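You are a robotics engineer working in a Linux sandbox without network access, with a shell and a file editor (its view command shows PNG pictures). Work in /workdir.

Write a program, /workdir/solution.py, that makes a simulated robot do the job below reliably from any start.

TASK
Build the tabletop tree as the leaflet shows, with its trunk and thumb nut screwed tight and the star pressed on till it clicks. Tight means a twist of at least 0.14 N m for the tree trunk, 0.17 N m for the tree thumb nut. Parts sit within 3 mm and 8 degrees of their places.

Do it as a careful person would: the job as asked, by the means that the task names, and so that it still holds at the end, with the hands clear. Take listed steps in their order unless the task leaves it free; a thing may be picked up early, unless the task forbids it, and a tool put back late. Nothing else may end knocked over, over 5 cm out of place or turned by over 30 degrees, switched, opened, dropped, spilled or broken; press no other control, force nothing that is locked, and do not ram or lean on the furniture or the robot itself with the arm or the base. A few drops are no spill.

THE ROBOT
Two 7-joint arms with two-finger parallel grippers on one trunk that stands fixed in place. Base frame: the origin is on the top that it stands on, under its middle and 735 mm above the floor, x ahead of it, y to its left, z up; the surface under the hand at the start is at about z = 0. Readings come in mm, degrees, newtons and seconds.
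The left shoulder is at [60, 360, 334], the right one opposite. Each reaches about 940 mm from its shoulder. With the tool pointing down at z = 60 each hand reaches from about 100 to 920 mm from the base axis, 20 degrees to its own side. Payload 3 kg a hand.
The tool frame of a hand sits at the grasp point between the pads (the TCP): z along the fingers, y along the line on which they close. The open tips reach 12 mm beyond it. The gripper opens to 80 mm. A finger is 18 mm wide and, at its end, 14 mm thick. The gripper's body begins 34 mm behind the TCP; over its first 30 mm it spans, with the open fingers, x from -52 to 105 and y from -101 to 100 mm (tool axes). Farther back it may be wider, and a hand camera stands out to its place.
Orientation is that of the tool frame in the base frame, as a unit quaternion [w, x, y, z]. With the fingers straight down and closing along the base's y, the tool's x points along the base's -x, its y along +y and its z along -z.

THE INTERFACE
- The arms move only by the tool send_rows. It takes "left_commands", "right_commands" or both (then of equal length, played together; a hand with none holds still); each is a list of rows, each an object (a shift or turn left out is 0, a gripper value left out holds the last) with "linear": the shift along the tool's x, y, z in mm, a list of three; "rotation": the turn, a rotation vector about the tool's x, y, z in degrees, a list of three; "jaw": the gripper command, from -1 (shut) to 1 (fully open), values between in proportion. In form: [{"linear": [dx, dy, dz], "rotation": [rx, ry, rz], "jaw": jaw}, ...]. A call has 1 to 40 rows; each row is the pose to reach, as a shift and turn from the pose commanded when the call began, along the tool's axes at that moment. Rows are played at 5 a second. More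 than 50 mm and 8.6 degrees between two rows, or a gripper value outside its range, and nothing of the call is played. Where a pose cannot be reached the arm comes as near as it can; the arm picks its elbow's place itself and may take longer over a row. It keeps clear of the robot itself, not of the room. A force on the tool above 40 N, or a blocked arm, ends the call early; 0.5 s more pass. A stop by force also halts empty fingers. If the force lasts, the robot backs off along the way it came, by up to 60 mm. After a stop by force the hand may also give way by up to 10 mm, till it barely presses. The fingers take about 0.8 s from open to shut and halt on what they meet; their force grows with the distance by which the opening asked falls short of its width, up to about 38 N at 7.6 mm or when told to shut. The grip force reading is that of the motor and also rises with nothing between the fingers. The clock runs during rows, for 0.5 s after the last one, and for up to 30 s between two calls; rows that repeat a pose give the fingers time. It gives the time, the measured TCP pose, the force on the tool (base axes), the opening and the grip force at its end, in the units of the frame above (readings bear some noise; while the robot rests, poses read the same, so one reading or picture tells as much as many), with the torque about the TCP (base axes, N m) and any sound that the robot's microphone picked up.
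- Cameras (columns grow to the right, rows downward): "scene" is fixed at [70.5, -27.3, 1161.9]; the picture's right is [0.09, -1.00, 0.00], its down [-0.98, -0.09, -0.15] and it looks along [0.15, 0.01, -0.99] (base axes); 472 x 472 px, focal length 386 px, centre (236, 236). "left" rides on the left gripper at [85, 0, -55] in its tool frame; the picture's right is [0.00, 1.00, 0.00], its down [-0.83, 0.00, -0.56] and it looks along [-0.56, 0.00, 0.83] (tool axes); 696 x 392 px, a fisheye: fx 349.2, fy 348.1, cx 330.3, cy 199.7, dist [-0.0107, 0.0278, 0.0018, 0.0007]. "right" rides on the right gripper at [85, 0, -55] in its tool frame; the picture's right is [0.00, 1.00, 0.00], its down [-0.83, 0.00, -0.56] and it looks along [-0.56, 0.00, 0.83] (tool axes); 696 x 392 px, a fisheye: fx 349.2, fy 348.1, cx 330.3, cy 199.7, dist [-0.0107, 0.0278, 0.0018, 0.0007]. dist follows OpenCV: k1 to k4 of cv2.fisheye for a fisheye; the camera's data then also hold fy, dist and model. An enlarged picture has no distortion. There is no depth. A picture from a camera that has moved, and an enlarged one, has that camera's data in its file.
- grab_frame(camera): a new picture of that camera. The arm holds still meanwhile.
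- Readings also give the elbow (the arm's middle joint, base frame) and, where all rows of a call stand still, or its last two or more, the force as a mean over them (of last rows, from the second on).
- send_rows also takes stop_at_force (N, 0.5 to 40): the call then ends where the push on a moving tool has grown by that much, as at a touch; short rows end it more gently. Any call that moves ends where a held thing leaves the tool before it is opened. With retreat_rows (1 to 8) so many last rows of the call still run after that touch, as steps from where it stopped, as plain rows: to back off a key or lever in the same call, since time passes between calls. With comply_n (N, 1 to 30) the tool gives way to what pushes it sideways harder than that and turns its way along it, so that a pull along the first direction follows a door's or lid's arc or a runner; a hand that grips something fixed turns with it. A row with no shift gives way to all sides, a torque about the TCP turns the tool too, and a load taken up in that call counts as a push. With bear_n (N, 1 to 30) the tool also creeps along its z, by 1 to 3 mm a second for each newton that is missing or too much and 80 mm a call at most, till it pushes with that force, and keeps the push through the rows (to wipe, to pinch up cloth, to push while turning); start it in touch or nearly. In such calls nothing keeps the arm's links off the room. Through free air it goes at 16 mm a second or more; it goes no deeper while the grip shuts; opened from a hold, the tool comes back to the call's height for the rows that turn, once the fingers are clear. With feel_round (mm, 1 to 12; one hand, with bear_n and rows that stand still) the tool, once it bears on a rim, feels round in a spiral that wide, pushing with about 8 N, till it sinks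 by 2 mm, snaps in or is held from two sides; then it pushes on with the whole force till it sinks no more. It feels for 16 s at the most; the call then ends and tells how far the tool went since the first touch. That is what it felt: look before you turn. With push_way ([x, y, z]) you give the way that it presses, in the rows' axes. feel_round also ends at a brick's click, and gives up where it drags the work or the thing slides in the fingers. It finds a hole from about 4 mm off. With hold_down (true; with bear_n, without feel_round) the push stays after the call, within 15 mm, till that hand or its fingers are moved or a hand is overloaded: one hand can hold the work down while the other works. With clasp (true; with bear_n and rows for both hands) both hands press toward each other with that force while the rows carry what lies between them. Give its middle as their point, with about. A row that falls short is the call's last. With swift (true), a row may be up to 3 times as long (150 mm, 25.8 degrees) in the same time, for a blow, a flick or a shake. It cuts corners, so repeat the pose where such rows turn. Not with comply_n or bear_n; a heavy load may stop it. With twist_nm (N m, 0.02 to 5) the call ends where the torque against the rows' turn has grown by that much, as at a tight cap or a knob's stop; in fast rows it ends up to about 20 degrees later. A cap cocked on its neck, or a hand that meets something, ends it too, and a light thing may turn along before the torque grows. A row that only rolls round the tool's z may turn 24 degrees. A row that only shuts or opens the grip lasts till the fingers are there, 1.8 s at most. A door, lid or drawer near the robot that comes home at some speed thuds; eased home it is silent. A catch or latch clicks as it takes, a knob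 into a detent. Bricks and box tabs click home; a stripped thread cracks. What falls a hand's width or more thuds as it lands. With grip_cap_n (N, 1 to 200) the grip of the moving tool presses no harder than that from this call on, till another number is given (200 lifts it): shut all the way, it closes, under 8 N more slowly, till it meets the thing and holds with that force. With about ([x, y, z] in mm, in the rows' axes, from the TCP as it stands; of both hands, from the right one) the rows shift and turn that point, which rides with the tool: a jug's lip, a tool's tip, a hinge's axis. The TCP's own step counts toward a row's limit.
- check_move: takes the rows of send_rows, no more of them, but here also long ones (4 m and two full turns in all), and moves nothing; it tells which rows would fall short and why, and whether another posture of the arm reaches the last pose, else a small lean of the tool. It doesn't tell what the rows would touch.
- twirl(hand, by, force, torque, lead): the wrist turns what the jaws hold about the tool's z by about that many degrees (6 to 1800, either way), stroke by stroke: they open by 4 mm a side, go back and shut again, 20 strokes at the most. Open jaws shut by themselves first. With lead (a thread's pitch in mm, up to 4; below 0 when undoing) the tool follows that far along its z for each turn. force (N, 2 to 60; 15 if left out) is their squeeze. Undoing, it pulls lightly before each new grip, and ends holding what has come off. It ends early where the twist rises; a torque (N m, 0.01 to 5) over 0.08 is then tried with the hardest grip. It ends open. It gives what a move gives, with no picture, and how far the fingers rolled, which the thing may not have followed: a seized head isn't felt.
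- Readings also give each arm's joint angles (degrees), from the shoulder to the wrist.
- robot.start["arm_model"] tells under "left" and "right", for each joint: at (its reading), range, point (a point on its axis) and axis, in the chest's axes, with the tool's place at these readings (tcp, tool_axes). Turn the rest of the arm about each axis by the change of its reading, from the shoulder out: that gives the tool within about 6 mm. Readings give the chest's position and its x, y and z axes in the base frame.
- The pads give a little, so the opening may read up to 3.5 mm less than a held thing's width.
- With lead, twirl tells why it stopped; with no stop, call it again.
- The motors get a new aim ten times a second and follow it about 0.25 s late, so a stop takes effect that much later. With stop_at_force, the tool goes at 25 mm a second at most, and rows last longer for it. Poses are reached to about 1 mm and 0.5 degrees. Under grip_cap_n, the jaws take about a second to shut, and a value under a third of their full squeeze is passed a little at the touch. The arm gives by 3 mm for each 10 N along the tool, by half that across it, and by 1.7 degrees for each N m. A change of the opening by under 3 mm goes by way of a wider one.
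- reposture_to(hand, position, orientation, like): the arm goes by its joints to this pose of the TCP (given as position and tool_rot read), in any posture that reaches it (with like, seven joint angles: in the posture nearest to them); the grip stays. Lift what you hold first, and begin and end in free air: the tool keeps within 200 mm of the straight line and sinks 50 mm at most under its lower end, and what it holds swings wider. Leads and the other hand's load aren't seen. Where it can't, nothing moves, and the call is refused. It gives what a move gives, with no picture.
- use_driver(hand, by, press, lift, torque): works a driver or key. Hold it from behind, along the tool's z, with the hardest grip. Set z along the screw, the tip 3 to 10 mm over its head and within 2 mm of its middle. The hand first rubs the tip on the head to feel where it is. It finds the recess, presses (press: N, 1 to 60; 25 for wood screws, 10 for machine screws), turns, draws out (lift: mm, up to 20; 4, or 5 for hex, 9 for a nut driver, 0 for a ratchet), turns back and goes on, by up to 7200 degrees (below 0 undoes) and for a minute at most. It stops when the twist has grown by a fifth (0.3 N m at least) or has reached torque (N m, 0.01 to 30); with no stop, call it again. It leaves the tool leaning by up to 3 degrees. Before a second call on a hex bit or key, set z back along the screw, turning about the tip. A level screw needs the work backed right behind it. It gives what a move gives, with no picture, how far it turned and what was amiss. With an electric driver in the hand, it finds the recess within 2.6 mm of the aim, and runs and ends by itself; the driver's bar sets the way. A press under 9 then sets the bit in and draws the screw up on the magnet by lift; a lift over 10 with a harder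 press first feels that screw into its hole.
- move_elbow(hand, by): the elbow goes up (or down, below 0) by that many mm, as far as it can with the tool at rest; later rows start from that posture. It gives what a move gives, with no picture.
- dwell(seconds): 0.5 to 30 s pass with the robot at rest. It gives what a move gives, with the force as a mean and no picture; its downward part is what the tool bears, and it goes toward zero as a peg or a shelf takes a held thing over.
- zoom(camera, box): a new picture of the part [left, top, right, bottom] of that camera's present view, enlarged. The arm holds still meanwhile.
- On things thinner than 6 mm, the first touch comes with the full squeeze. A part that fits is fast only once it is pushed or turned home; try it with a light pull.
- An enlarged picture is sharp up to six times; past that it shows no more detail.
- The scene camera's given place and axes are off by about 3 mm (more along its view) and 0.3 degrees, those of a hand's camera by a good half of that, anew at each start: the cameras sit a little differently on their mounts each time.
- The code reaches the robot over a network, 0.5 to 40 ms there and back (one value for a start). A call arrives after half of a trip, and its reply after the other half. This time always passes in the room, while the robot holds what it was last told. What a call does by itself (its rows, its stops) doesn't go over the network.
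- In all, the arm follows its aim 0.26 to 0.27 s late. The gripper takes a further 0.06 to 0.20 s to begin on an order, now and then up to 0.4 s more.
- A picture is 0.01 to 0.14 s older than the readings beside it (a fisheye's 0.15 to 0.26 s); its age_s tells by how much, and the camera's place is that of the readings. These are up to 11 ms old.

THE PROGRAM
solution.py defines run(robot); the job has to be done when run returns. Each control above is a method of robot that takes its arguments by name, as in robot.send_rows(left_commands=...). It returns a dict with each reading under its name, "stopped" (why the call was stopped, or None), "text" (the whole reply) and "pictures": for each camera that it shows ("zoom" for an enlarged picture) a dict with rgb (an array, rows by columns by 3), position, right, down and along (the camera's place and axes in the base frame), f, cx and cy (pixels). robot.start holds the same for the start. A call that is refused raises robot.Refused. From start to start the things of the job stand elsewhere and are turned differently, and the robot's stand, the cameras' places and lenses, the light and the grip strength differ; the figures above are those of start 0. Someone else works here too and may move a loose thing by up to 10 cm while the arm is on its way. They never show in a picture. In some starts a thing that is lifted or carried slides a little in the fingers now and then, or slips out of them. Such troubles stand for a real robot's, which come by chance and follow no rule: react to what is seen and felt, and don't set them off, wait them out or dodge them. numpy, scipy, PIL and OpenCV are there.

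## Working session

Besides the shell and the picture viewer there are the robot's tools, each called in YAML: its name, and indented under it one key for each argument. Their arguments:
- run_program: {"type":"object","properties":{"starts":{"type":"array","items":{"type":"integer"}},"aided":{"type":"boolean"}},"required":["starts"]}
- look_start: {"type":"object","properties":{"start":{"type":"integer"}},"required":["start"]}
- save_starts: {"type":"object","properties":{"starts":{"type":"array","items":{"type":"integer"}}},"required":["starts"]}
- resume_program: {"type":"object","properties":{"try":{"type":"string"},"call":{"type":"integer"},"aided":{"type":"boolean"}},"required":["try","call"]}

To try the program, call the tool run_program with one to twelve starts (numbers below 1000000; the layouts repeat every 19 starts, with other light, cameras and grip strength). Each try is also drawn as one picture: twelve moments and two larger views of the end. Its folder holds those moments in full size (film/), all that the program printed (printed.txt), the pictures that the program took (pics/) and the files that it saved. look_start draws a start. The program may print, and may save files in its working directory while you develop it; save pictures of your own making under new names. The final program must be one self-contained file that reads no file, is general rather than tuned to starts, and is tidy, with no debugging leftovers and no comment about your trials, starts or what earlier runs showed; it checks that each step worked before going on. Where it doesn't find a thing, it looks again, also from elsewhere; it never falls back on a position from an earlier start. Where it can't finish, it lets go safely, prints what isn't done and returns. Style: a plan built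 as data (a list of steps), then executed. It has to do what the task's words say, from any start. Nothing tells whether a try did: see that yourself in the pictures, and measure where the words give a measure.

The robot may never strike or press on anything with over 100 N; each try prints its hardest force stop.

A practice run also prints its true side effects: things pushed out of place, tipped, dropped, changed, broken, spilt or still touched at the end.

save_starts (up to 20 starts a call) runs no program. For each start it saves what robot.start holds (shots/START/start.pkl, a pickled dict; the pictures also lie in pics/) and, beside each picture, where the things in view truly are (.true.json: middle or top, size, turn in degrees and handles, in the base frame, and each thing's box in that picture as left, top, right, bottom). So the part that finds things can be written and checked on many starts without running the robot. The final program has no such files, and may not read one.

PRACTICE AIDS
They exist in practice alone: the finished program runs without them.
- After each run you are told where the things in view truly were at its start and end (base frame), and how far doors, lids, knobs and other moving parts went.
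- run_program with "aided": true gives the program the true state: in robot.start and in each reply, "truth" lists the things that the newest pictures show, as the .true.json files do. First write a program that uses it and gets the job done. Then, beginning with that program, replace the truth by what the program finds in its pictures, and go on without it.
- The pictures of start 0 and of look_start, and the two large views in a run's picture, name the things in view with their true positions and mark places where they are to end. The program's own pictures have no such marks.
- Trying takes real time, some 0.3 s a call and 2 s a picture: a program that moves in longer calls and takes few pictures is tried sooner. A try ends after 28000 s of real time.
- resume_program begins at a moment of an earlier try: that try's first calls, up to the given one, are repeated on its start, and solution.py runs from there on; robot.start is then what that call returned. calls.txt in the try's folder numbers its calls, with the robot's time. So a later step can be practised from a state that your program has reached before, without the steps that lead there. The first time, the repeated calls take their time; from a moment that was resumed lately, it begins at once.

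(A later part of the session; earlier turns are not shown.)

```bash
cd /workdir; cut -c12-230 runs/016_start0/log.txt | grep -v '^  #' | awk '{print}' | head -120
```

```text
elbow [ -45.1 -368.3  643.4]
L b-25 r130 y-170 p0 strain 1.7 left hand would fall short: row 1, 2 (row 1: the arm would meet the other arm; short by 21.0 mm and 9.0 degrees; no clear posture reaches the last pos
L b-25 r130 y-100 p0 strain 1.7 left hand would fall short: row 1, 2 (row 1: the arm would meet the other arm; short by 88.0 mm and 14.0 degrees; no clear posture reaches the last po
L b-25 r130 y-10 p0 strain 1.7 left hand would fall short: row 1, 2 (row 1: the arm would meet the other arm; short by 88.0 mm and 16.0 degrees; no clear posture reaches the last po
L b-25 r130 y-100 p-30 strain 0.0 left hand would fall short: row 1, 2 (row 1: the arm would meet the other arm; short by 86.0 mm and 16.0 degrees; no clear posture reaches the last po
L b-25 r130 y-100 p30 strain inf left hand would fall short: row 1, 2 (row 1: the arm is stretched; short by 99.0 mm and 18.0 degrees; no clear posture reaches the last pose from here
L b-25 r160 y-170 p0 strain inf left hand would fall short: row 1, 2 (row 1: the arm is stretched; short by 12.0 mm and 5.0 degrees; no clear posture reaches the last pose from here)
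L b-25 r160 y-100 p0 strain inf left hand would fall short: row 1, 2 (row 1: the arm would meet the other arm; short by 64.0 mm and 10.0 degrees; no clear posture reaches the last po
L b-25 r160 y-10 p0 strain inf left hand would fall short: row 1, 2 (row 1: the arm would meet the other arm; short by 52.0 mm and 10.0 degrees; no clear posture reaches the last po
L b-25 r160 y-100 p-30 strain 0.0 left hand would fall short: row 1, 2 (row 1: the arm would meet the other arm; short by 54.0 mm and 10.0 degrees; no clear posture reaches the last po
L b-25 r160 y-100 p30 strain inf left hand would fall short: row 1, 2 (row 1: the arm is stretched; short by 108.0 mm and 20.0 degrees; no clear posture reaches the last pose from her
L b-25 r190 y-170 p0 strain inf left hand would fall short: row 1, 2 (row 1: the arm is stretched; short by 33.0 mm and 13.0 degrees; no clear posture reaches the last pose from here
L b-25 r190 y-100 p0 strain inf left hand would fall short: row 1, 2 (row 1: the arm is stretched; short by 32.0 mm and 5.0 degrees; no clear posture reaches the last pose from here)
L b-25 r190 y-10 p0 strain inf left hand would fall short: row 1, 2 (row 1: the arm is stretched; short by 32.0 mm and 6.0 degrees; no clear posture reaches the last pose from here)
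L b-25 r190 y-100 p-30 strain 0.1 left hand would fall short: row 2 (row 2: the arm would meet the robot's body; short by 105.0 mm and 0.0 degrees; no clear posture reaches the last po
L b-25 r190 y-100 p30 strain inf left hand would fall short: row 1, 2 (row 1: the arm is stretched; short by 117.0 mm and 22.0 degrees; no clear posture reaches the last pose from her
L b-25 r220 y-170 p0 strain inf left hand would fall short: row 1, 2 (row 1: the arm is stretched; short by 54.0 mm and 22.0 degrees; no clear posture reaches the last pose from here
L b-25 r220 y-100 p0 strain inf left hand would fall short: row 1, 2 (row 1: the arm is stretched; short by 52.0 mm and 8.0 degrees; no clear posture reaches the last pose from here)
L b-25 r220 y-10 p0 strain inf left hand would fall short: row 1, 2 (row 1: the arm is stretched; short by 52.0 mm and 10.0 degrees; no clear posture reaches the last pose from here
L b-25 r220 y-100 p-30 strain 0.6 every row is in reach
L b-25 r220 y-100 p30 strain inf left hand would fall short: row 1, 2 (row 1: the arm is stretched; short by 128.0 mm and 23.0 degrees; no clear posture reaches the last pose from her
L b0 r130 y-170 p0 strain 0.0 left hand would fall short: row 2 (row 2: the arm would meet the other arm; short by 208.0 mm and 0.0 degrees; no clear posture reaches the last pose 
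L b0 r130 y-100 p0 strain 0.0 left hand would fall short: row 1, 2 (row 1: the arm would meet the other arm; short by 60.0 mm and 11.0 degrees; no clear posture reaches the last po
L b0 r130 y-10 p0 strain 0.0 left hand would fall short: row 1, 2 (row 1: the arm would meet the other arm; short by 59.0 mm and 14.0 degrees; no clear posture reaches the last po
L b0 r130 y-100 p-30 strain 0.0 left hand would fall short: row 1, 2 (row 1: the arm would meet the other arm; short by 53.0 mm and 12.0 degrees; no clear posture reaches the last po
L b0 r130 y-100 p30 strain inf left hand would fall short: row 1, 2 (row 1: the arm would meet the other arm; short by 62.0 mm and 14.0 degrees; no clear posture reaches the last po
L b0 r160 y-170 p0 strain 0.0 left hand would fall short: row 2 (row 2: the arm would meet the other arm; short by 156.0 mm and 0.0 degrees; another posture of the arm reaches the 
L b0 r160 y-100 p0 strain 0.0 left hand would fall short: row 1, 2 (row 1: the arm would meet the other arm; short by 15.0 mm and 3.0 degrees; no clear posture reaches the last pos
L b0 r160 y-10 p0 strain 0.0 left hand would fall short: row 1, 2 (row 1: the arm would meet the other arm; short by 27.0 mm and 7.0 degrees; no clear posture reaches the last pos
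L b0 r160 y-100 p-30 strain 0.0 left hand would fall short: row 1, 2 (row 1: the arm would meet the other arm; short by 6.0 mm and 1.0 degrees; no clear posture reaches the last pose
L b0 r160 y-100 p30 strain inf left hand would fall short: row 1, 2 (row 1: the arm is stretched; short by 49.0 mm and 12.0 degrees; no clear posture reaches the last pose from here
L b0 r190 y-170 p0 strain 0.0 every row is in reach
L b0 r190 y-100 p0 strain 0.0 left hand would fall short: row 2 (row 2: the arm would meet the robot's body; short by 95.0 mm and 0.0 degrees; no clear posture reaches the last pos
L b0 r190 y-10 p0 strain 0.0 left hand would fall short: row 2 (row 2: the arm would meet the robot's body; short by 81.0 mm and 0.0 degrees; no clear posture reaches the last pos
L b0 r190 y-100 p-30 strain 0.0 left hand would fall short: row 2 (row 2: the arm would meet the robot's body; short by 92.0 mm and 0.0 degrees; no clear posture reaches the last pos
L b0 r190 y-100 p30 strain inf left hand would fall short: row 1, 2 (row 1: the arm is stretched; short by 49.0 mm and 13.0 degrees; no clear posture reaches the last pose from here
L b0 r220 y-170 p0 strain 0.2 every row is in reach
L b0 r220 y-100 p0 strain 0.2 every row is in reach
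L b0 r220 y-10 p0 strain 0.2 every row is in reach
L b0 r220 y-100 p-30 strain 0.0 every row is in reach
L b0 r220 y-100 p30 strain inf left hand would fall short: row 1, 2 (row 1: the arm is stretched; short by 51.0 mm and 15.0 degrees; no clear posture reaches the last pose from here
L b45 r130 y-170 p0 strain 0.0 left hand would fall short: row 1, 2 (row 1: the arm would meet the other arm; short by 25.0 mm and 14.0 degrees; no clear posture reaches the last po
L b45 r130 y-100 p0 strain 0.0 left hand would fall short: row 1, 2 (row 1: the arm would meet the other arm; short by 75.0 mm and 15.0 degrees; no clear posture reaches the last po
L b45 r130 y-10 p0 strain 0.0 left hand would fall short: row 1, 2 (row 1: the arm would meet the other arm; short by 48.0 mm and 12.0 degrees; no clear posture reaches the last po
L b45 r130 y-100 p-30 strain 0.4 left hand would fall short: row 1, 2 (row 1: the arm would meet the other arm; short by 64.0 mm and 16.0 degrees; no clear posture reaches the last po
L b45 r130 y-100 p30 strain 0.0 left hand would fall short: row 1, 2 (row 1: the arm would meet the other arm; short by 80.0 mm and 20.0 degrees; no clear posture reaches the last po
L b45 r160 y-170 p0 strain 0.0 left hand would fall short: row 2 (row 2: the arm would meet the robot's body; short by 18.0 mm and 0.0 degrees; no clear posture reaches the last pos
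L b45 r160 y-100 p0 strain 0.0 left hand would fall short: row 1, 2 (row 1: the arm would meet the other arm; short by 44.0 mm and 11.0 degrees; another posture of the arm reaches t
L b45 r160 y-10 p0 strain 0.0 left hand would fall short: row 1, 2 (row 1: the arm would meet the other arm; short by 24.0 mm and 7.0 degrees; no clear posture reaches the last pos
L b45 r160 y-100 p-30 strain 0.4 left hand would fall short: row 1 (row 1: the arm would meet the other arm; short by 10.0 mm and 3.0 degrees; another posture of the arm reaches the l
L b45 r160 y-100 p30 strain 0.0 left hand would fall short: row 1, 2 (row 1: the arm would meet the other arm; short by 56.0 mm and 17.0 degrees; no clear posture reaches the last po
L b45 r190 y-170 p0 strain 0.0 every row is in reach
L b45 r190 y-100 p0 strain 0.0 every row is in reach
L b45 r190 y-10 p0 strain 0.0 every row is in reach
L b45 r190 y-100 p-30 strain 0.3 every row is in reach
L b45 r190 y-100 p30 strain 0.0 left hand would fall short: row 1, 2 (row 1: the arm would meet the other arm; short by 32.0 mm and 11.0 degrees; no clear posture reaches the last po
L b45 r220 y-170 p0 strain 0.0 every row is in reach
L b45 r220 y-100 p0 strain 0.0 every row is in reach
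L b45 r220 y-10 p0 strain 0.0 every row is in reach
L b45 r220 y-100 p-30 strain 0.3 every row is in reach
L b45 r220 y-100 p30 strain 0.0 left hand would fall short: row 1, 2 (row 1: the arm would meet the other arm; short by 6.0 mm and 2.0 degrees; another posture of the arm reaches the
L b90 r130 y-170 p0 strain 0.0 left hand would fall short: row 1, 2 (row 1: the arm would meet the other arm; short by 102.0 mm and 41.0 degrees; no clear posture reaches the last p
L b90 r130 y-100 p0 strain 0.0 left hand would fall short: row 1, 2 (row 1: the arm would meet the other arm; short by 152.0 mm and 22.0 degrees; no clear posture reaches the last p
L b90 r130 y-10 p0 strain 0.0 left hand would fall short: row 1, 2 (row 1: the arm would meet the other arm; short by 135.0 mm and 25.0 degrees; no clear posture reaches the last p
L b90 r130 y-100 p-30 strain 1.5 left hand would fall short: row 1, 2 (row 1: the arm would meet the other arm; short by 142.0 mm and 26.0 degrees; another posture of the arm reaches 
L b90 r130 y-100 p30 strain 0.0 left hand would fall short: row 1, 2 (row 1: the arm would meet the other arm; short by 159.0 mm and 29.0 degrees; no clear posture reaches the last p
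L b90 r160 y-170 p0 strain 0.0 left hand would fall short: row 1, 2 (row 1: the arm would meet the other arm; short by 88.0 mm and 36.0 degrees; no clear posture reaches the last po
L b90 r160 y-100 p0 strain 0.0 left hand would fall short: row 1, 2 (row 1: the arm would meet the other arm; short by 140.0 mm and 21.0 degrees; no clear posture reaches the last p
L b90 r160 y-10 p0 strain 0.0 left hand would fall short: row 1, 2 (row 1: the arm would meet the other arm; short by 132.0 mm and 25.0 degrees; no clear posture reaches the last p
L b90 r160 y-100 p-30 strain 1.6 left hand would fall short: row 1, 2 (row 1: the arm would meet the other arm; short by 55.0 mm and 10.0 degrees; another posture of the arm reaches t
L b90 r160 y-100 p30 strain 0.0 left hand would fall short: row 1, 2 (row 1: the arm would meet the other arm; short by 152.0 mm and 28.0 degrees; no clear posture reaches the last p
L b90 r190 y-170 p0 strain 0.0 left hand would fall short: row 1, 2 (row 1: the arm would meet the other arm; short by 66.0 mm and 26.0 degrees; no clear posture reaches the last po
L b90 r190 y-100 p0 strain 0.0 left hand would fall short: row 1, 2 (row 1: the arm would meet the other arm; short by 58.0 mm and 9.0 degrees; another posture of the arm reaches th
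L b90 r190 y-10 p0 strain 0.0 left hand would fall short: row 1, 2 (row 1: the arm would meet the other arm; short by 128.0 mm and 24.0 degrees; no clear posture reaches the last p
L b90 r190 y-100 p-30 strain 0.4 every row is in reach
L b90 r190 y-100 p30 strain 0.0 left hand would fall short: row 1, 2 (row 1: the arm would meet the other arm; short by 143.0 mm and 26.0 degrees; no clear posture reaches the last p
L b90 r220 y-170 p0 strain 0.0 left hand would fall short: row 1, 2 (row 1: the arm would meet the other arm; short by 36.0 mm and 14.0 degrees; another posture of the arm reaches t
L b90 r220 y-100 p0 strain 0.0 every row is in reach
L b90 r220 y-10 p0 strain 0.0 left hand would fall short: row 1, 2 (row 1: the arm would meet the other arm; short by 120.0 mm and 22.0 degrees; another posture of the arm reaches 
L b90 r220 y-100 p-30 strain inf every row is in reach
L b90 r220 y-100 p30 strain 0.0 left hand would fall short: row 1, 2 (row 1: the arm would meet the other arm; short by 128.0 mm and 22.0 degrees; no clear posture reaches the last p
R r140 y0 p0 strain inf right hand would fall short: row 1, 2 (row 1: the arm would meet the robot's body; short by 68.0 mm and 0.0 degrees; no clear posture reaches the last pose from here)
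R r140 y-90 p0 strain inf right hand would fall short: row 1, 2 (row 1: the arm would meet the robot's body; short by 63.0 mm and 29.0 degrees; no clear posture reaches the last pose from here)
R r140 y90 p0 strain inf right hand would fall short: row 1, 2 (row 1: joint 2, 4 at its end (1 is at the shoulder); short by 53.0 mm and 23.0 degrees; no clear posture reaches the last pose from here)
R r140 y0 p30 strain inf right hand would fall short: row 2 (row 2: the arm would meet the robot's body; short by 219.0 mm and 0.0 degrees; no clear posture reaches the last pose from here; it does with the tool turned 
R r140 y90 p-30 strain inf right hand would fall short: row 1, 2 (row 1: joint 2, 4 at its end (1 is at the shoulder); short by 89.0 mm and 41.0 degrees; no clear posture reaches the last pose from here)
R r140 y90 p30 strain inf right hand would fall short: row 1, 2 (row 1: the arm would meet the robot's body; short by 38.0 mm and 18.0 degrees; no clear posture reaches the last pose from here)
R r170 y0 p0 strain inf right hand would fall short: row 1, 2 (row 1: the arm would meet the robot's body; short by 40.0 mm and 0.0 degrees; no clear posture reaches the last pose from here; it does with the tool turned
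R r170 y-90 p0 strain inf right hand would fall short: row 1, 2 (row 1: the arm would meet the robot's body; short by 36.0 mm and 19.0 degrees; no clear posture reaches the last pose from here; it does with the tool tur
R r170 y90 p0 strain inf right hand would fall short: row 1, 2 (row 1: the arm would meet the robot's body; short by 30.0 mm and 16.0 degrees; no clear posture reaches the last pose from here; it does with the tool turn
R r170 y0 p30 strain inf every row is in reach
R r170 y90 p-30 strain inf right hand would fall short: row 1, 2 (row 1: joint 2, 4 at its end (1 is at the shoulder); short by 58.0 mm and 32.0 degrees; no clear posture reaches the last pose from here; it does with th
R r170 y90 p30 strain inf right hand would fall short: row 1, 2 (row 1: the arm would meet the robot's body; short by 19.0 mm and 11.0 degrees; no clear posture reaches the last pose from here; it does with the tool tur
R r200 y0 p0 strain inf right hand would fall short: row 1, 2 (row 1: the arm would meet the robot's body; short by 13.0 mm and 0.0 degrees; no clear posture reaches the last pose from here; it does with the tool turned
R r200 y-90 p0 strain inf right hand would fall short: row 1, 2 (row 1: the arm would meet the robot's body; short by 10.0 mm and 6.0 degrees; no clear posture reaches the last pose from here; it does with the tool turn
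R r200 y90 p0 strain inf right hand would fall short: row 1, 2 (row 1: the arm would meet the robot's body; short by 10.0 mm and 6.0 degrees; no clear posture reaches the last pose from here; it does with the tool turne
R r200 y0 p30 strain 1.8 every row is in reach
R r200 y90 p-30 strain inf right hand would fall short: row 2 (row 2: the arm would meet the robot's body; short by 228.0 mm and 0.0 degrees; no clear posture reaches the last pose from here; it does with the tool turne
R r200 y90 p30 strain inf right hand would fall short: row 2 (row 2: the arm would meet the robot's body; short by 250.0 mm and 1.0 degrees; no clear posture reaches the last pose from here; it does with the tool turned
R r230 y0 p0 strain inf right hand would fall short: row 2 (row 2: the arm would meet the robot's body; short by 224.0 mm and 0.0 degrees; another posture of the arm reaches the last pose)
R r230 y-90 p0 strain inf right hand would fall short: row 2 (row 2: the arm would meet the robot's body; short by 232.0 mm and 0.0 degrees; another posture of the arm reaches the last pose)
R r230 y90 p0 strain inf right hand would fall short: row 2 (row 2: the arm would meet the robot's body; short by 211.0 mm and 0.0 degrees; another posture of the arm reaches the last pose)
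R r230 y0 p30 strain 0.4 every row is in reach
R r230 y90 p-30 strain inf right hand would fall short: row 2 (row 2: joint 2, 4 at its end (1 is at the shoulder); short by 115.0 mm and 0.0 degrees; another posture of the arm reaches the last pose)
R r230 y90 p30 strain inf right hand would fall short: row 2 (row 2: the arm would meet the robot's body; short by 176.0 mm and 0.0 degrees; another posture of the arm reaches the last pose)
R r260 y0 p0 strain inf right hand would fall short: row 2 (row 2: the arm would meet the robot's body; short by 171.0 mm and 0.0 degrees; another posture of the arm reaches the last pose)
R r260 y-90 p0 strain inf right hand would fall short: row 2 (row 2: the arm would meet the robot's body; short by 176.0 mm and 0.0 degrees; another posture of the arm reaches the last pose)
R r260 y90 p0 strain inf right hand would fall short: row 2 (row 2: the arm would meet the robot's body; short by 171.0 mm and 0.0 degrees; another posture of the arm reaches the last pose)
R r260 y0 p30 strain 0.0 every row is in reach
R r260 y90 p-30 strain inf every row is in reach
R r260 y90 p30 strain inf every row is in reach
END
```

```bash
cd /workdir; cut -c1-260 runs/016_start13/log.txt | sed 's/send_ //' | head -120
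```

```text
   1     0 STEP 0 trunk (after call 0)
   4     4   #1 r n13  p[330.8, -400.0, 700.3] F[0.2, 0.1, 0.4] Tz0.02 gap79.9 q[93, -2, 120, -5] 
   6     6   #2 l n5  p[544.5, 230.5, 435.6] F[-0.1, 0.2, 0.3] Tz-0.03 gap79.6 q[95, 5, 104, 13] 
   9     6   #3 zoom {'camera': 'left', 'box': [110, 262, 240, 392]} 
  11     6   #4 zoom {'camera': 'left', 'box': [430, 262, 560, 392]} 
  11     6 calibrate [cpu 0.5] left True [ 0.3 -0.   4.4 -0.  -0.   0.1] 0.9
  14     6   #5 zoom {'camera': 'left', 'box': [70, 0, 335, 280]} 
  15     6   #6 zoom {'camera': 'left', 'box': [325, 0, 590, 280]} 
  17     8   #7 l n7  p[304.8, 230.1, 434.5] F[-0.3, -0.7, 0.2] Tz-0.01 gap79.6 q[135, 10, 104, 19] 
  19     8   #8 zoom {'camera': 'left', 'box': [70, 0, 335, 280]} 
  21     8   #9 zoom {'camera': 'left', 'box': [325, 0, 590, 280]} 
  24    11   #10 l n9  p[330.8, 399.4, 701.4] F[-1.6, -0.5, -1.0] Tz-0.02 gap79.6 q[93, -6, 121, 0] 
  26    14   #11 r n11  p[546.1, -229.6, 434.6] F[-0.4, -0.6, 0.1] Tz-0.02 gap79.9 q[94, 5, 104, 14] 
  28    14   #12 zoom {'camera': 'right', 'box': [110, 262, 240, 392]} 
  31    14   #13 zoom {'camera': 'right', 'box': [430, 262, 560, 392]} 
  31    14 calibrate [cpu 0.5] right True [-1.4  1.6 -1.2 -0.  -0.  -0.2] 0.89
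  34    14   #14 zoom {'camera': 'right', 'box': [70, 0, 335, 280]} 
  36    14   #15 zoom {'camera': 'right', 'box': [325, 0, 590, 280]} 
  38    16   #16 r n7  p[305.3, -230.3, 433.8] F[0.0, 0.4, 0.2] Tz0.01 gap79.9 q[135, 12, 104, 15] 
  40    16   #17 zoom {'camera': 'right', 'box': [70, 0, 335, 280]} 
  43    16   #18 zoom {'camera': 'right', 'box': [325, 0, 590, 280]} 
  72    16 look_for [cpu 22.2] base [420. -60.  22.] | trunk [ 540. -190.  108.] | collar [540.  69.  19.] | longest dark bough [363. 275.  22.] | longest pale bough [ 451. -357.   22.] | bead [ 162. -215.    7.] | long dark bough [275. 153.  22.] | long pale 
  76    16 improve [cpu 0.5] trunk: take right c0.0 hold[ -0.   0. 183.   0.   0.   0.] w6 at[ 539.8 -189.8    9. ] short0 / put None
  94    41   #19 r n1  p[305.7, -230.3, 433.7] F[0.2, -0.2, -0.3] Tz-0.01 gap79.9 q[135, 12, 104, 15] 
  98    45   #20 r n13  p[573.3, -230.9, 192.0] F[-0.3, -0.1, -0.4] Tz0.00 gap79.9 q[130, -2, 41, 16] 
 100    45   #21 zoom {'camera': 'right', 'box': [327, 31, 627, 331]} 
 102    47   #22 r n3  p[575.0, -149.6, 195.1] F[0.3, 0.0, 0.2] Tz0.01 gap79.9 q[125, -4, 43, 26] 
 104    47   #23 zoom {'camera': 'right', 'box': [49, 27, 339, 317]} 
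 105    47 sight [cpu 2.0] trunk [ 540.  -190.   107.4] y-6.0 err [ 0.  -0.  -0.6] yaw 84.0 tilt 0.0/0 like [0.61, 0.59, 0.59]
 109    50   #24 r n7  p[540.8, -189.7, 236.8] F[0.0, 0.1, -0.2] Tz0.03 gap20.1 q[133, 0, 46, 26] 
 111    52   #25 r n7 {'stop_at_force': 4} p[540.3, -190.6, 209.6] F[0.4, 0.2, -0.4] Tz-0.01 gap20.1 q[134, -1, 42, 26] 
 113    54   #26 r n9 {'stop_at_force': 3} p[540.0, -189.7, 192.4] F[-0.2, 0.2, 0.8] Tz-0.01 gap20.1 q[134, -2, 40, 27] 
 115    56   #27 r n1  p[540.0, -189.7, 192.4] F[0.9, 1.0, -0.6] Tz0.00 gap4.8 q[134, -2, 40, 27] 
 117    57   #28 r n3  p[540.0, -189.5, 212.6] F[0.2, -0.4, -1.2] Tz0.00 gap4.8 q[134, -1, 43, 26] 
 117    57 take [cpu 2.6] trunk
 122    60   #29 r n8  p[418.0, -100.5, 262.5] F[0.3, -1.0, -1.5] Tz-0.01 gap4.8 q[144, 6, 49, 31] 
 124    60   #30 zoom {'camera': 'right', 'box': [331, 48, 431, 148]} 
 127    61   #31 r n5  p[419.3, -20.9, 264.6] F[-0.1, 0.2, 0.2] Tz0.01 gap4.8 q[134, 3, 50, 41] 
 129    61   #32 zoom {'camera': 'right', 'box': [235, 44, 335, 144]} 
 129    61 sight_tip TROUBLE the tree is not where it was
 129    61 enter TROUBLE the tree is not where it was
 129    61 PRINT trunk: the tree is not where it was
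 138    67   #33 r n20  p[232.2, 315.4, 232.9] F[0.5, 0.4, -0.1] Tz-0.02 gap4.8 q[88, -28, 64, -44] 
 142    70   #34 r n9 {'stop_at_force': 4} p[229.8, 314.4, 198.7] F[-0.3, -0.5, -0.6] Tz-0.01 gap4.8 q[89, -30, 61, -42] 
 146    72   #35 r n15 {'stop_at_force': 2.5} p[229.8, 315.9, 192.4] F[-0.3, 0.3, 0.9] Tz0.00 gap4.8 q[89, -30, 60, -42] stopped in row 10 (right hand): the force on the tool changed by as much as was asked; the commanded pose now lies on the row's line,
 147    73   #36 r n1  p[230.5, 315.1, 192.5] F[0.3, -1.1, -0.3] Tz0.02 gap18.9 q[90, -30, 60, -43] 
 149    74   #37 r n2  p[230.8, 316.3, 237.3] F[0.3, 0.2, -0.5] Tz-0.02 gap18.9 q[87, -28, 65, -44] 
 155    81   #38 r n30  p[331.5, -400.8, 699.2] F[-0.4, 0.5, 0.2] Tz0.02 gap18.9 q[93, 3, 120, -13] 
 158    84   #39 l n10  p[543.9, 230.6, 435.5] F[0.9, 0.7, -0.1] Tz0.05 gap79.6 q[95, 6, 104, 12] 
 159    84   #40 zoom {'camera': 'left', 'box': [70, 0, 335, 280]} 
 161    84   #41 zoom {'camera': 'left', 'box': [325, 0, 590, 280]} 
 163    86   #42 l n7  p[304.0, 229.0, 434.6] F[0.4, 0.1, 0.1] Tz0.03 gap79.6 q[136, 9, 103, 21] 
 165    86   #43 zoom {'camera': 'left', 'box': [70, 0, 335, 280]} 
 167    86   #44 zoom {'camera': 'left', 'box': [325, 0, 590, 280]} 
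 169    89   #45 l n9  p[330.3, 399.0, 699.4] F[-0.1, -0.4, -1.3] Tz0.03 gap79.6 q[93, -8, 121, 3] 
 172    92   #46 r n11  p[546.6, -231.1, 434.7] F[0.2, -0.1, 0.0] Tz0.00 gap79.9 q[94, 3, 104, 15] 
 174    92   #47 zoom {'camera': 'right', 'box': [70, 0, 335, 280]} 
 176    92   #48 zoom {'camera': 'right', 'box': [325, 0, 590, 280]} 
 178    94   #49 r n7  p[306.9, -231.0, 432.3] F[-0.4, 0.0, 0.5] Tz-0.02 gap79.9 q[135, 16, 106, 8] 
 180    94   #50 zoom {'camera': 'right', 'box': [70, 0, 335, 280]} 
 181    94   #51 zoom {'camera': 'right', 'box': [325, 0, 590, 280]} 
 185    94 look_for [cpu 5.6] base [420. -60.  22.] | trunk [230. 316. 107.] | collar [540.  69.  19.] | longest dark bough [363. 275.  22.] | longest pale bough [ 451. -357.   22.] | bead [ 162. -215.    7.] | long dark bough [275. 153.  22.] | long pale boug
 189    94 improve [cpu 0.5] trunk: take right c0.0 hold[ -0.   0. 183.   0.   0.   0.] w6 at[230.4 316.    9. ] short0 / put None
 195   103   #52 r n1  p[307.2, -230.9, 432.3] F[-0.1, 0.8, 0.4] Tz0.02 gap79.9 q[135, 16, 106, 8] 
 200   108   #53 r n19  p[227.5, 262.5, 194.9] F[-0.4, -0.5, 0.9] Tz0.02 gap79.9 q[104, -32, 56, -40] 
 202   108   #54 zoom {'camera': 'right', 'box': [109, 114, 386, 392]} 
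 204   110   #55 r n7  p[258.4, 342.8, 240.5] F[0.0, 0.5, -1.2] Tz0.03 gap79.9 q[75, -33, 71, -45] 
 206   110   #56 zoom {'camera': 'right', 'box': [300, 59, 527, 286]} 
 207   110 sight [cpu 1.8] trunk [228.8 316.4 108.1] y141.0 err [-1.2  0.4  0.1] yaw 89.0 tilt 0.1/0 like [0.74, 0.76, 0.76]
 210   112   #57 r n4  p[229.0, 316.4, 237.0] F[-0.4, -0.3, 0.1] Tz-0.01 gap19.7 q[87, -33, 66, -47] 
 212   114   #58 r n7 {'stop_at_force': 4} p[228.9, 316.3, 210.7] F[-0.1, -0.4, 0.0] Tz-0.01 gap19.7 q[88, -34, 63, -47] 
 214   117   #59 r n10 {'stop_at_force': 3} p[229.2, 316.2, 193.5] F[-0.2, -0.4, 0.0] Tz-0.01 gap19.7 q[89, -34, 62, -46] 
 217   118   #60 r n1  p[229.2, 316.3, 193.5] F[0.0, 0.3, -0.1] Tz-0.02 gap5.1 q[89, -34, 62, -46] 
 219   119   #61 r n3  p[229.0, 315.7, 213.1] F[0.2, -0.3, -0.6] Tz-0.01 gap5.1 q[88, -33, 64, -47] 
 219   119 take [cpu 2.3] trunk
 227   125   #62 r n22  p[419.4, -19.8, 265.0] F[-0.4, 0.6, 0.1] Tz-0.06 gap5.1 q[134, 3, 50, 41] 
 229   125   #63 zoom {'camera': 'right', 'box': [234, 43, 334, 143]} 
 231   126   #64 r n3  p[418.9, -99.9, 264.1] F[-0.8, 0.6, -0.1] Tz-0.01 gap5.1 q[143, 8, 50, 30] 
 233   126   #65 zoom {'camera': 'right', 'box': [329, 46, 429, 146]} 
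 233   126 sight_tip [cpu 1.0] base [418.9 -59.8  23.5] y0.0 err [-1.1  0.2 -3.5] yaw -90.0 tilt 0.0/0 tyaw -90.0 agr [0.68, 0.61] trunk err [  0.9  40.2 -43. ] yaw 89.0 tilt 0.0/0
 235   126   #66 zoom {'camera': 'right', 'box': [181, 82, 489, 390]} 
 236   126 sight_held [cpu 0.3] change [-0.7  0.  -0.3  0.  -0.2 -0. ] err [-0.   0.3  0.5] yaw 89.0 tilt 0.4/0 agr [0.81, 0.76]
 239   129   #67 r n5  p[419.0, -59.1, 238.9] F[-0.9, 0.1, -1.2] Tz0.03 gap5.1 q[141, 5, 45, 37] 
 240   130   #68 r n2  p[419.5, -60.0, 233.9] F[-0.6, 0.5, -1.3] Tz0.00 gap5.1 q[141, 4, 44, 37] 
 241   131   #69 r n2  p[419.5, -60.0, 233.9] F[-0.3, -0.7, 0.4] Tz0.00 gap5.1 q[141, 4, 44, 37] 
 242   132   #70 r n2  p[418.8, -59.4, 233.9] F[-0.1, 0.4, -0.3] Tz0.02 gap5.1 q[141, 4, 45, 36] 
 244   133   #71 r n2  p[419.7, -60.2, 233.6] F[0.0, 0.4, -1.0] Tz-0.01 gap5.1 q[141, 4, 44, 37] 
 249   135   #72 r n10 {'stop_at_force': 3} p[419.2, -59.8, 226.6] F[0.9, -0.5, -0.6] Tz-0.02 gap5.1 q[142, 4, 43, 37] 
 249   135 enter [cpu 2.1] right c0.0 hold[  0.3   0.  184.2  -0.   -0.2   0. ] w6 at[418.9 -59.8  36.5] short0 peck [0. 0. 0.]
 253   137   #73 r n10 {'stop_at_force': 2.5} p[419.7, -59.9, 223.0] F[2.1, -0.3, -0.2] Tz0.01 gap5.1 q[142, 4, 43, 37] stopped in row 6 (right hand): the force on the tool changed by as much as was asked; the commanded pose now lies on the row's line, a
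 255   138   #74 r n1  p[418.9, -59.3, 222.9] F[0.2, 0.0, 0.2] Tz-0.01 gap13.0 q[142, 4, 43, 37] 
 256   139   #75 r n2  p[418.5, -59.9, 222.9] F[-0.2, -0.2, -0.5] Tz-0.01 gap13.0 q[142, 3, 43, 38] 
 257   140   #76 r n2  p[418.7, -59.9, 222.8] F[1.1, -0.8, 0.5] Tz-0.01 gap13.0 q[141, 4, 43, 37] 
 258   141   #77 r n2  p[418.6, -59.9, 222.8] F[0.0, -0.7, -0.4] Tz0.02 gap13.0 q[141, 4, 43, 37] 
 259   142   #78 r n2  p[419.9, -59.6, 222.6] F[0.2, 0.1, -0.3] Tz-0.01 gap13.0 q[141, 3, 43, 38] 
 352   202   #79 twirl r n0 {'by': 1800, 'force': 20, 'lead': 1} p[420.1, -61.4, 220.6] F[-0.1, 0.4, 0.3] Tz-0.04 gap12.2 q[141, 1, 43, 100] fingers rolled: 960.0 | strokes: 6
 495   279   #80 twirl r n0 {'by': 1800, 'force': 20, 'lead': 1} p[418.5, -59.5, 221.3] F[-0.1, 0.3, 0.5] Tz-0.02 gap12.1 q[142, 1, 42, 15] fingers rolled: 995.0 | strokes: 8
 588   329   #81 twirl r n0 {'by': 1800, 'force': 20, 'lead': 1} p[416.4, -60.4, 224.6] F[-0.6, 2.5, -0.7] Tz-0.02 gap0.2 q[142, 1, 43, -84] fingers rolled: 620.0 | strokes: 4 | stopped: the grip shut on nothing
 596   334   #82 r n19  p[329.3, -399.6, 700.4] F[0.0, -1.2, 0.3] Tz-0.03 gap0.2 q[94, 1, 120, -10] 
 601   339   #83 l n19  p[468.3, 27.8, 256.3] F[0.2, -0.1, -0.2] Tz0.00 gap50.1 q[115, 54, 89, -144] 
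 604   341   #84 l n9  p[451.1, -50.5, 120.1] F[-0.3, -0.4, -0.1] Tz0.00 gap50.1 q[95, 60, 99, -160] 
 607   345   #85 l n16 {'stop_at_force': 4} p[450.3, -51.8, 59.3] F[-0.6, -0.3, -0.2] Tz0.00 gap50.1 q[92, 62, 96, -162] 
 610   348   #86 l n13 {'stop_at_force': 3} p[425.0, -57.8, 59.4] F[1.0, -0.2, 0.4] Tz0.02 gap50.1 q[97, 63, 93, -162] 
 612   349   #87 l n2  p[426.8, -57.2, 59.3] F[-0.1, 0.4, 0.0] Tz-0.03 gap50.1 q[97, 63, 94, -162] 
 613   350   #88 l n2  p[426.1, -58.0, 59.5] F[0.3, 0.4, 0.5] Tz0.01 gap50.1 q[97, 63, 94, -162] 
 616   351   #89 l n1  p[426.6, -57.5, 59.3] F[0.9, 3.0, 0.4] Tz0.02 gap25.5 q[97, 63, 94, -162] 
 619   352   #90 l n3  p[426.6, -57.5, 59.3] F[0.7, 2.7, 4.8] Tz0.06 gap25.5 q[97, 64, 94, -163] 
 621   353   #91 l n1  p[426.8, -58.7, 59.2] F[0.4, 3.1, 5.8] Tz0.08 gap25.5 q[95, 62, 95, -164] 
 623   354   #92 dwell {'seconds': 0.5} 
 625   355   #93 dwell {'seconds': 0.5} 
 625   355 twist [cpu 0.0] 0.068
 627   356   #94 l n1  p[427.0, -59.3, 59.3] F[0.3, 2.6, 5.1] Tz0.07 gap25.4 q[93, 60, 96, -165] 
 629   357   #95 dwell {'seconds': 0.5} 
 631   358   #96 dwell {'seconds': 0.5} 
 631   358 twist [cpu 0.0] 0.057
 633   359   #97 l n1  p[427.2, -60.2, 59.3] F[-0.9, -1.5, 4.8] Tz0.13 gap25.4 q[91, 58, 97, -166] 
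 635   360   #98 dwell {'seconds': 0.5} 
 638   361   #99 dwell {'seconds': 0.5} 
 638   361 twist [cpu 0.0] 0.094
 640   362   #100 l n1  p[427.0, -61.1, 59.1] F[0.6, 0.2, 4.8] Tz0.23 gap25.4 q[89, 57, 98, -167] 
```

```bash
cd /workdir; ls; wc -l src/*.py
```

```text
__pycache__
build.py
dev.py
devlog.py
mont.py
pics
runs
shots
solution.py
src
start0
tmp
tv.py
tw.py
   77 src/a_geometry.py
  176 src/b_shapes.py
  246 src/c_vision.py
  225 src/d_scene.py
  245 src/e_plan.py
  139 src/f_arm.py
  174 src/g_world.py
  314 src/h_job.py
 1596 total
```

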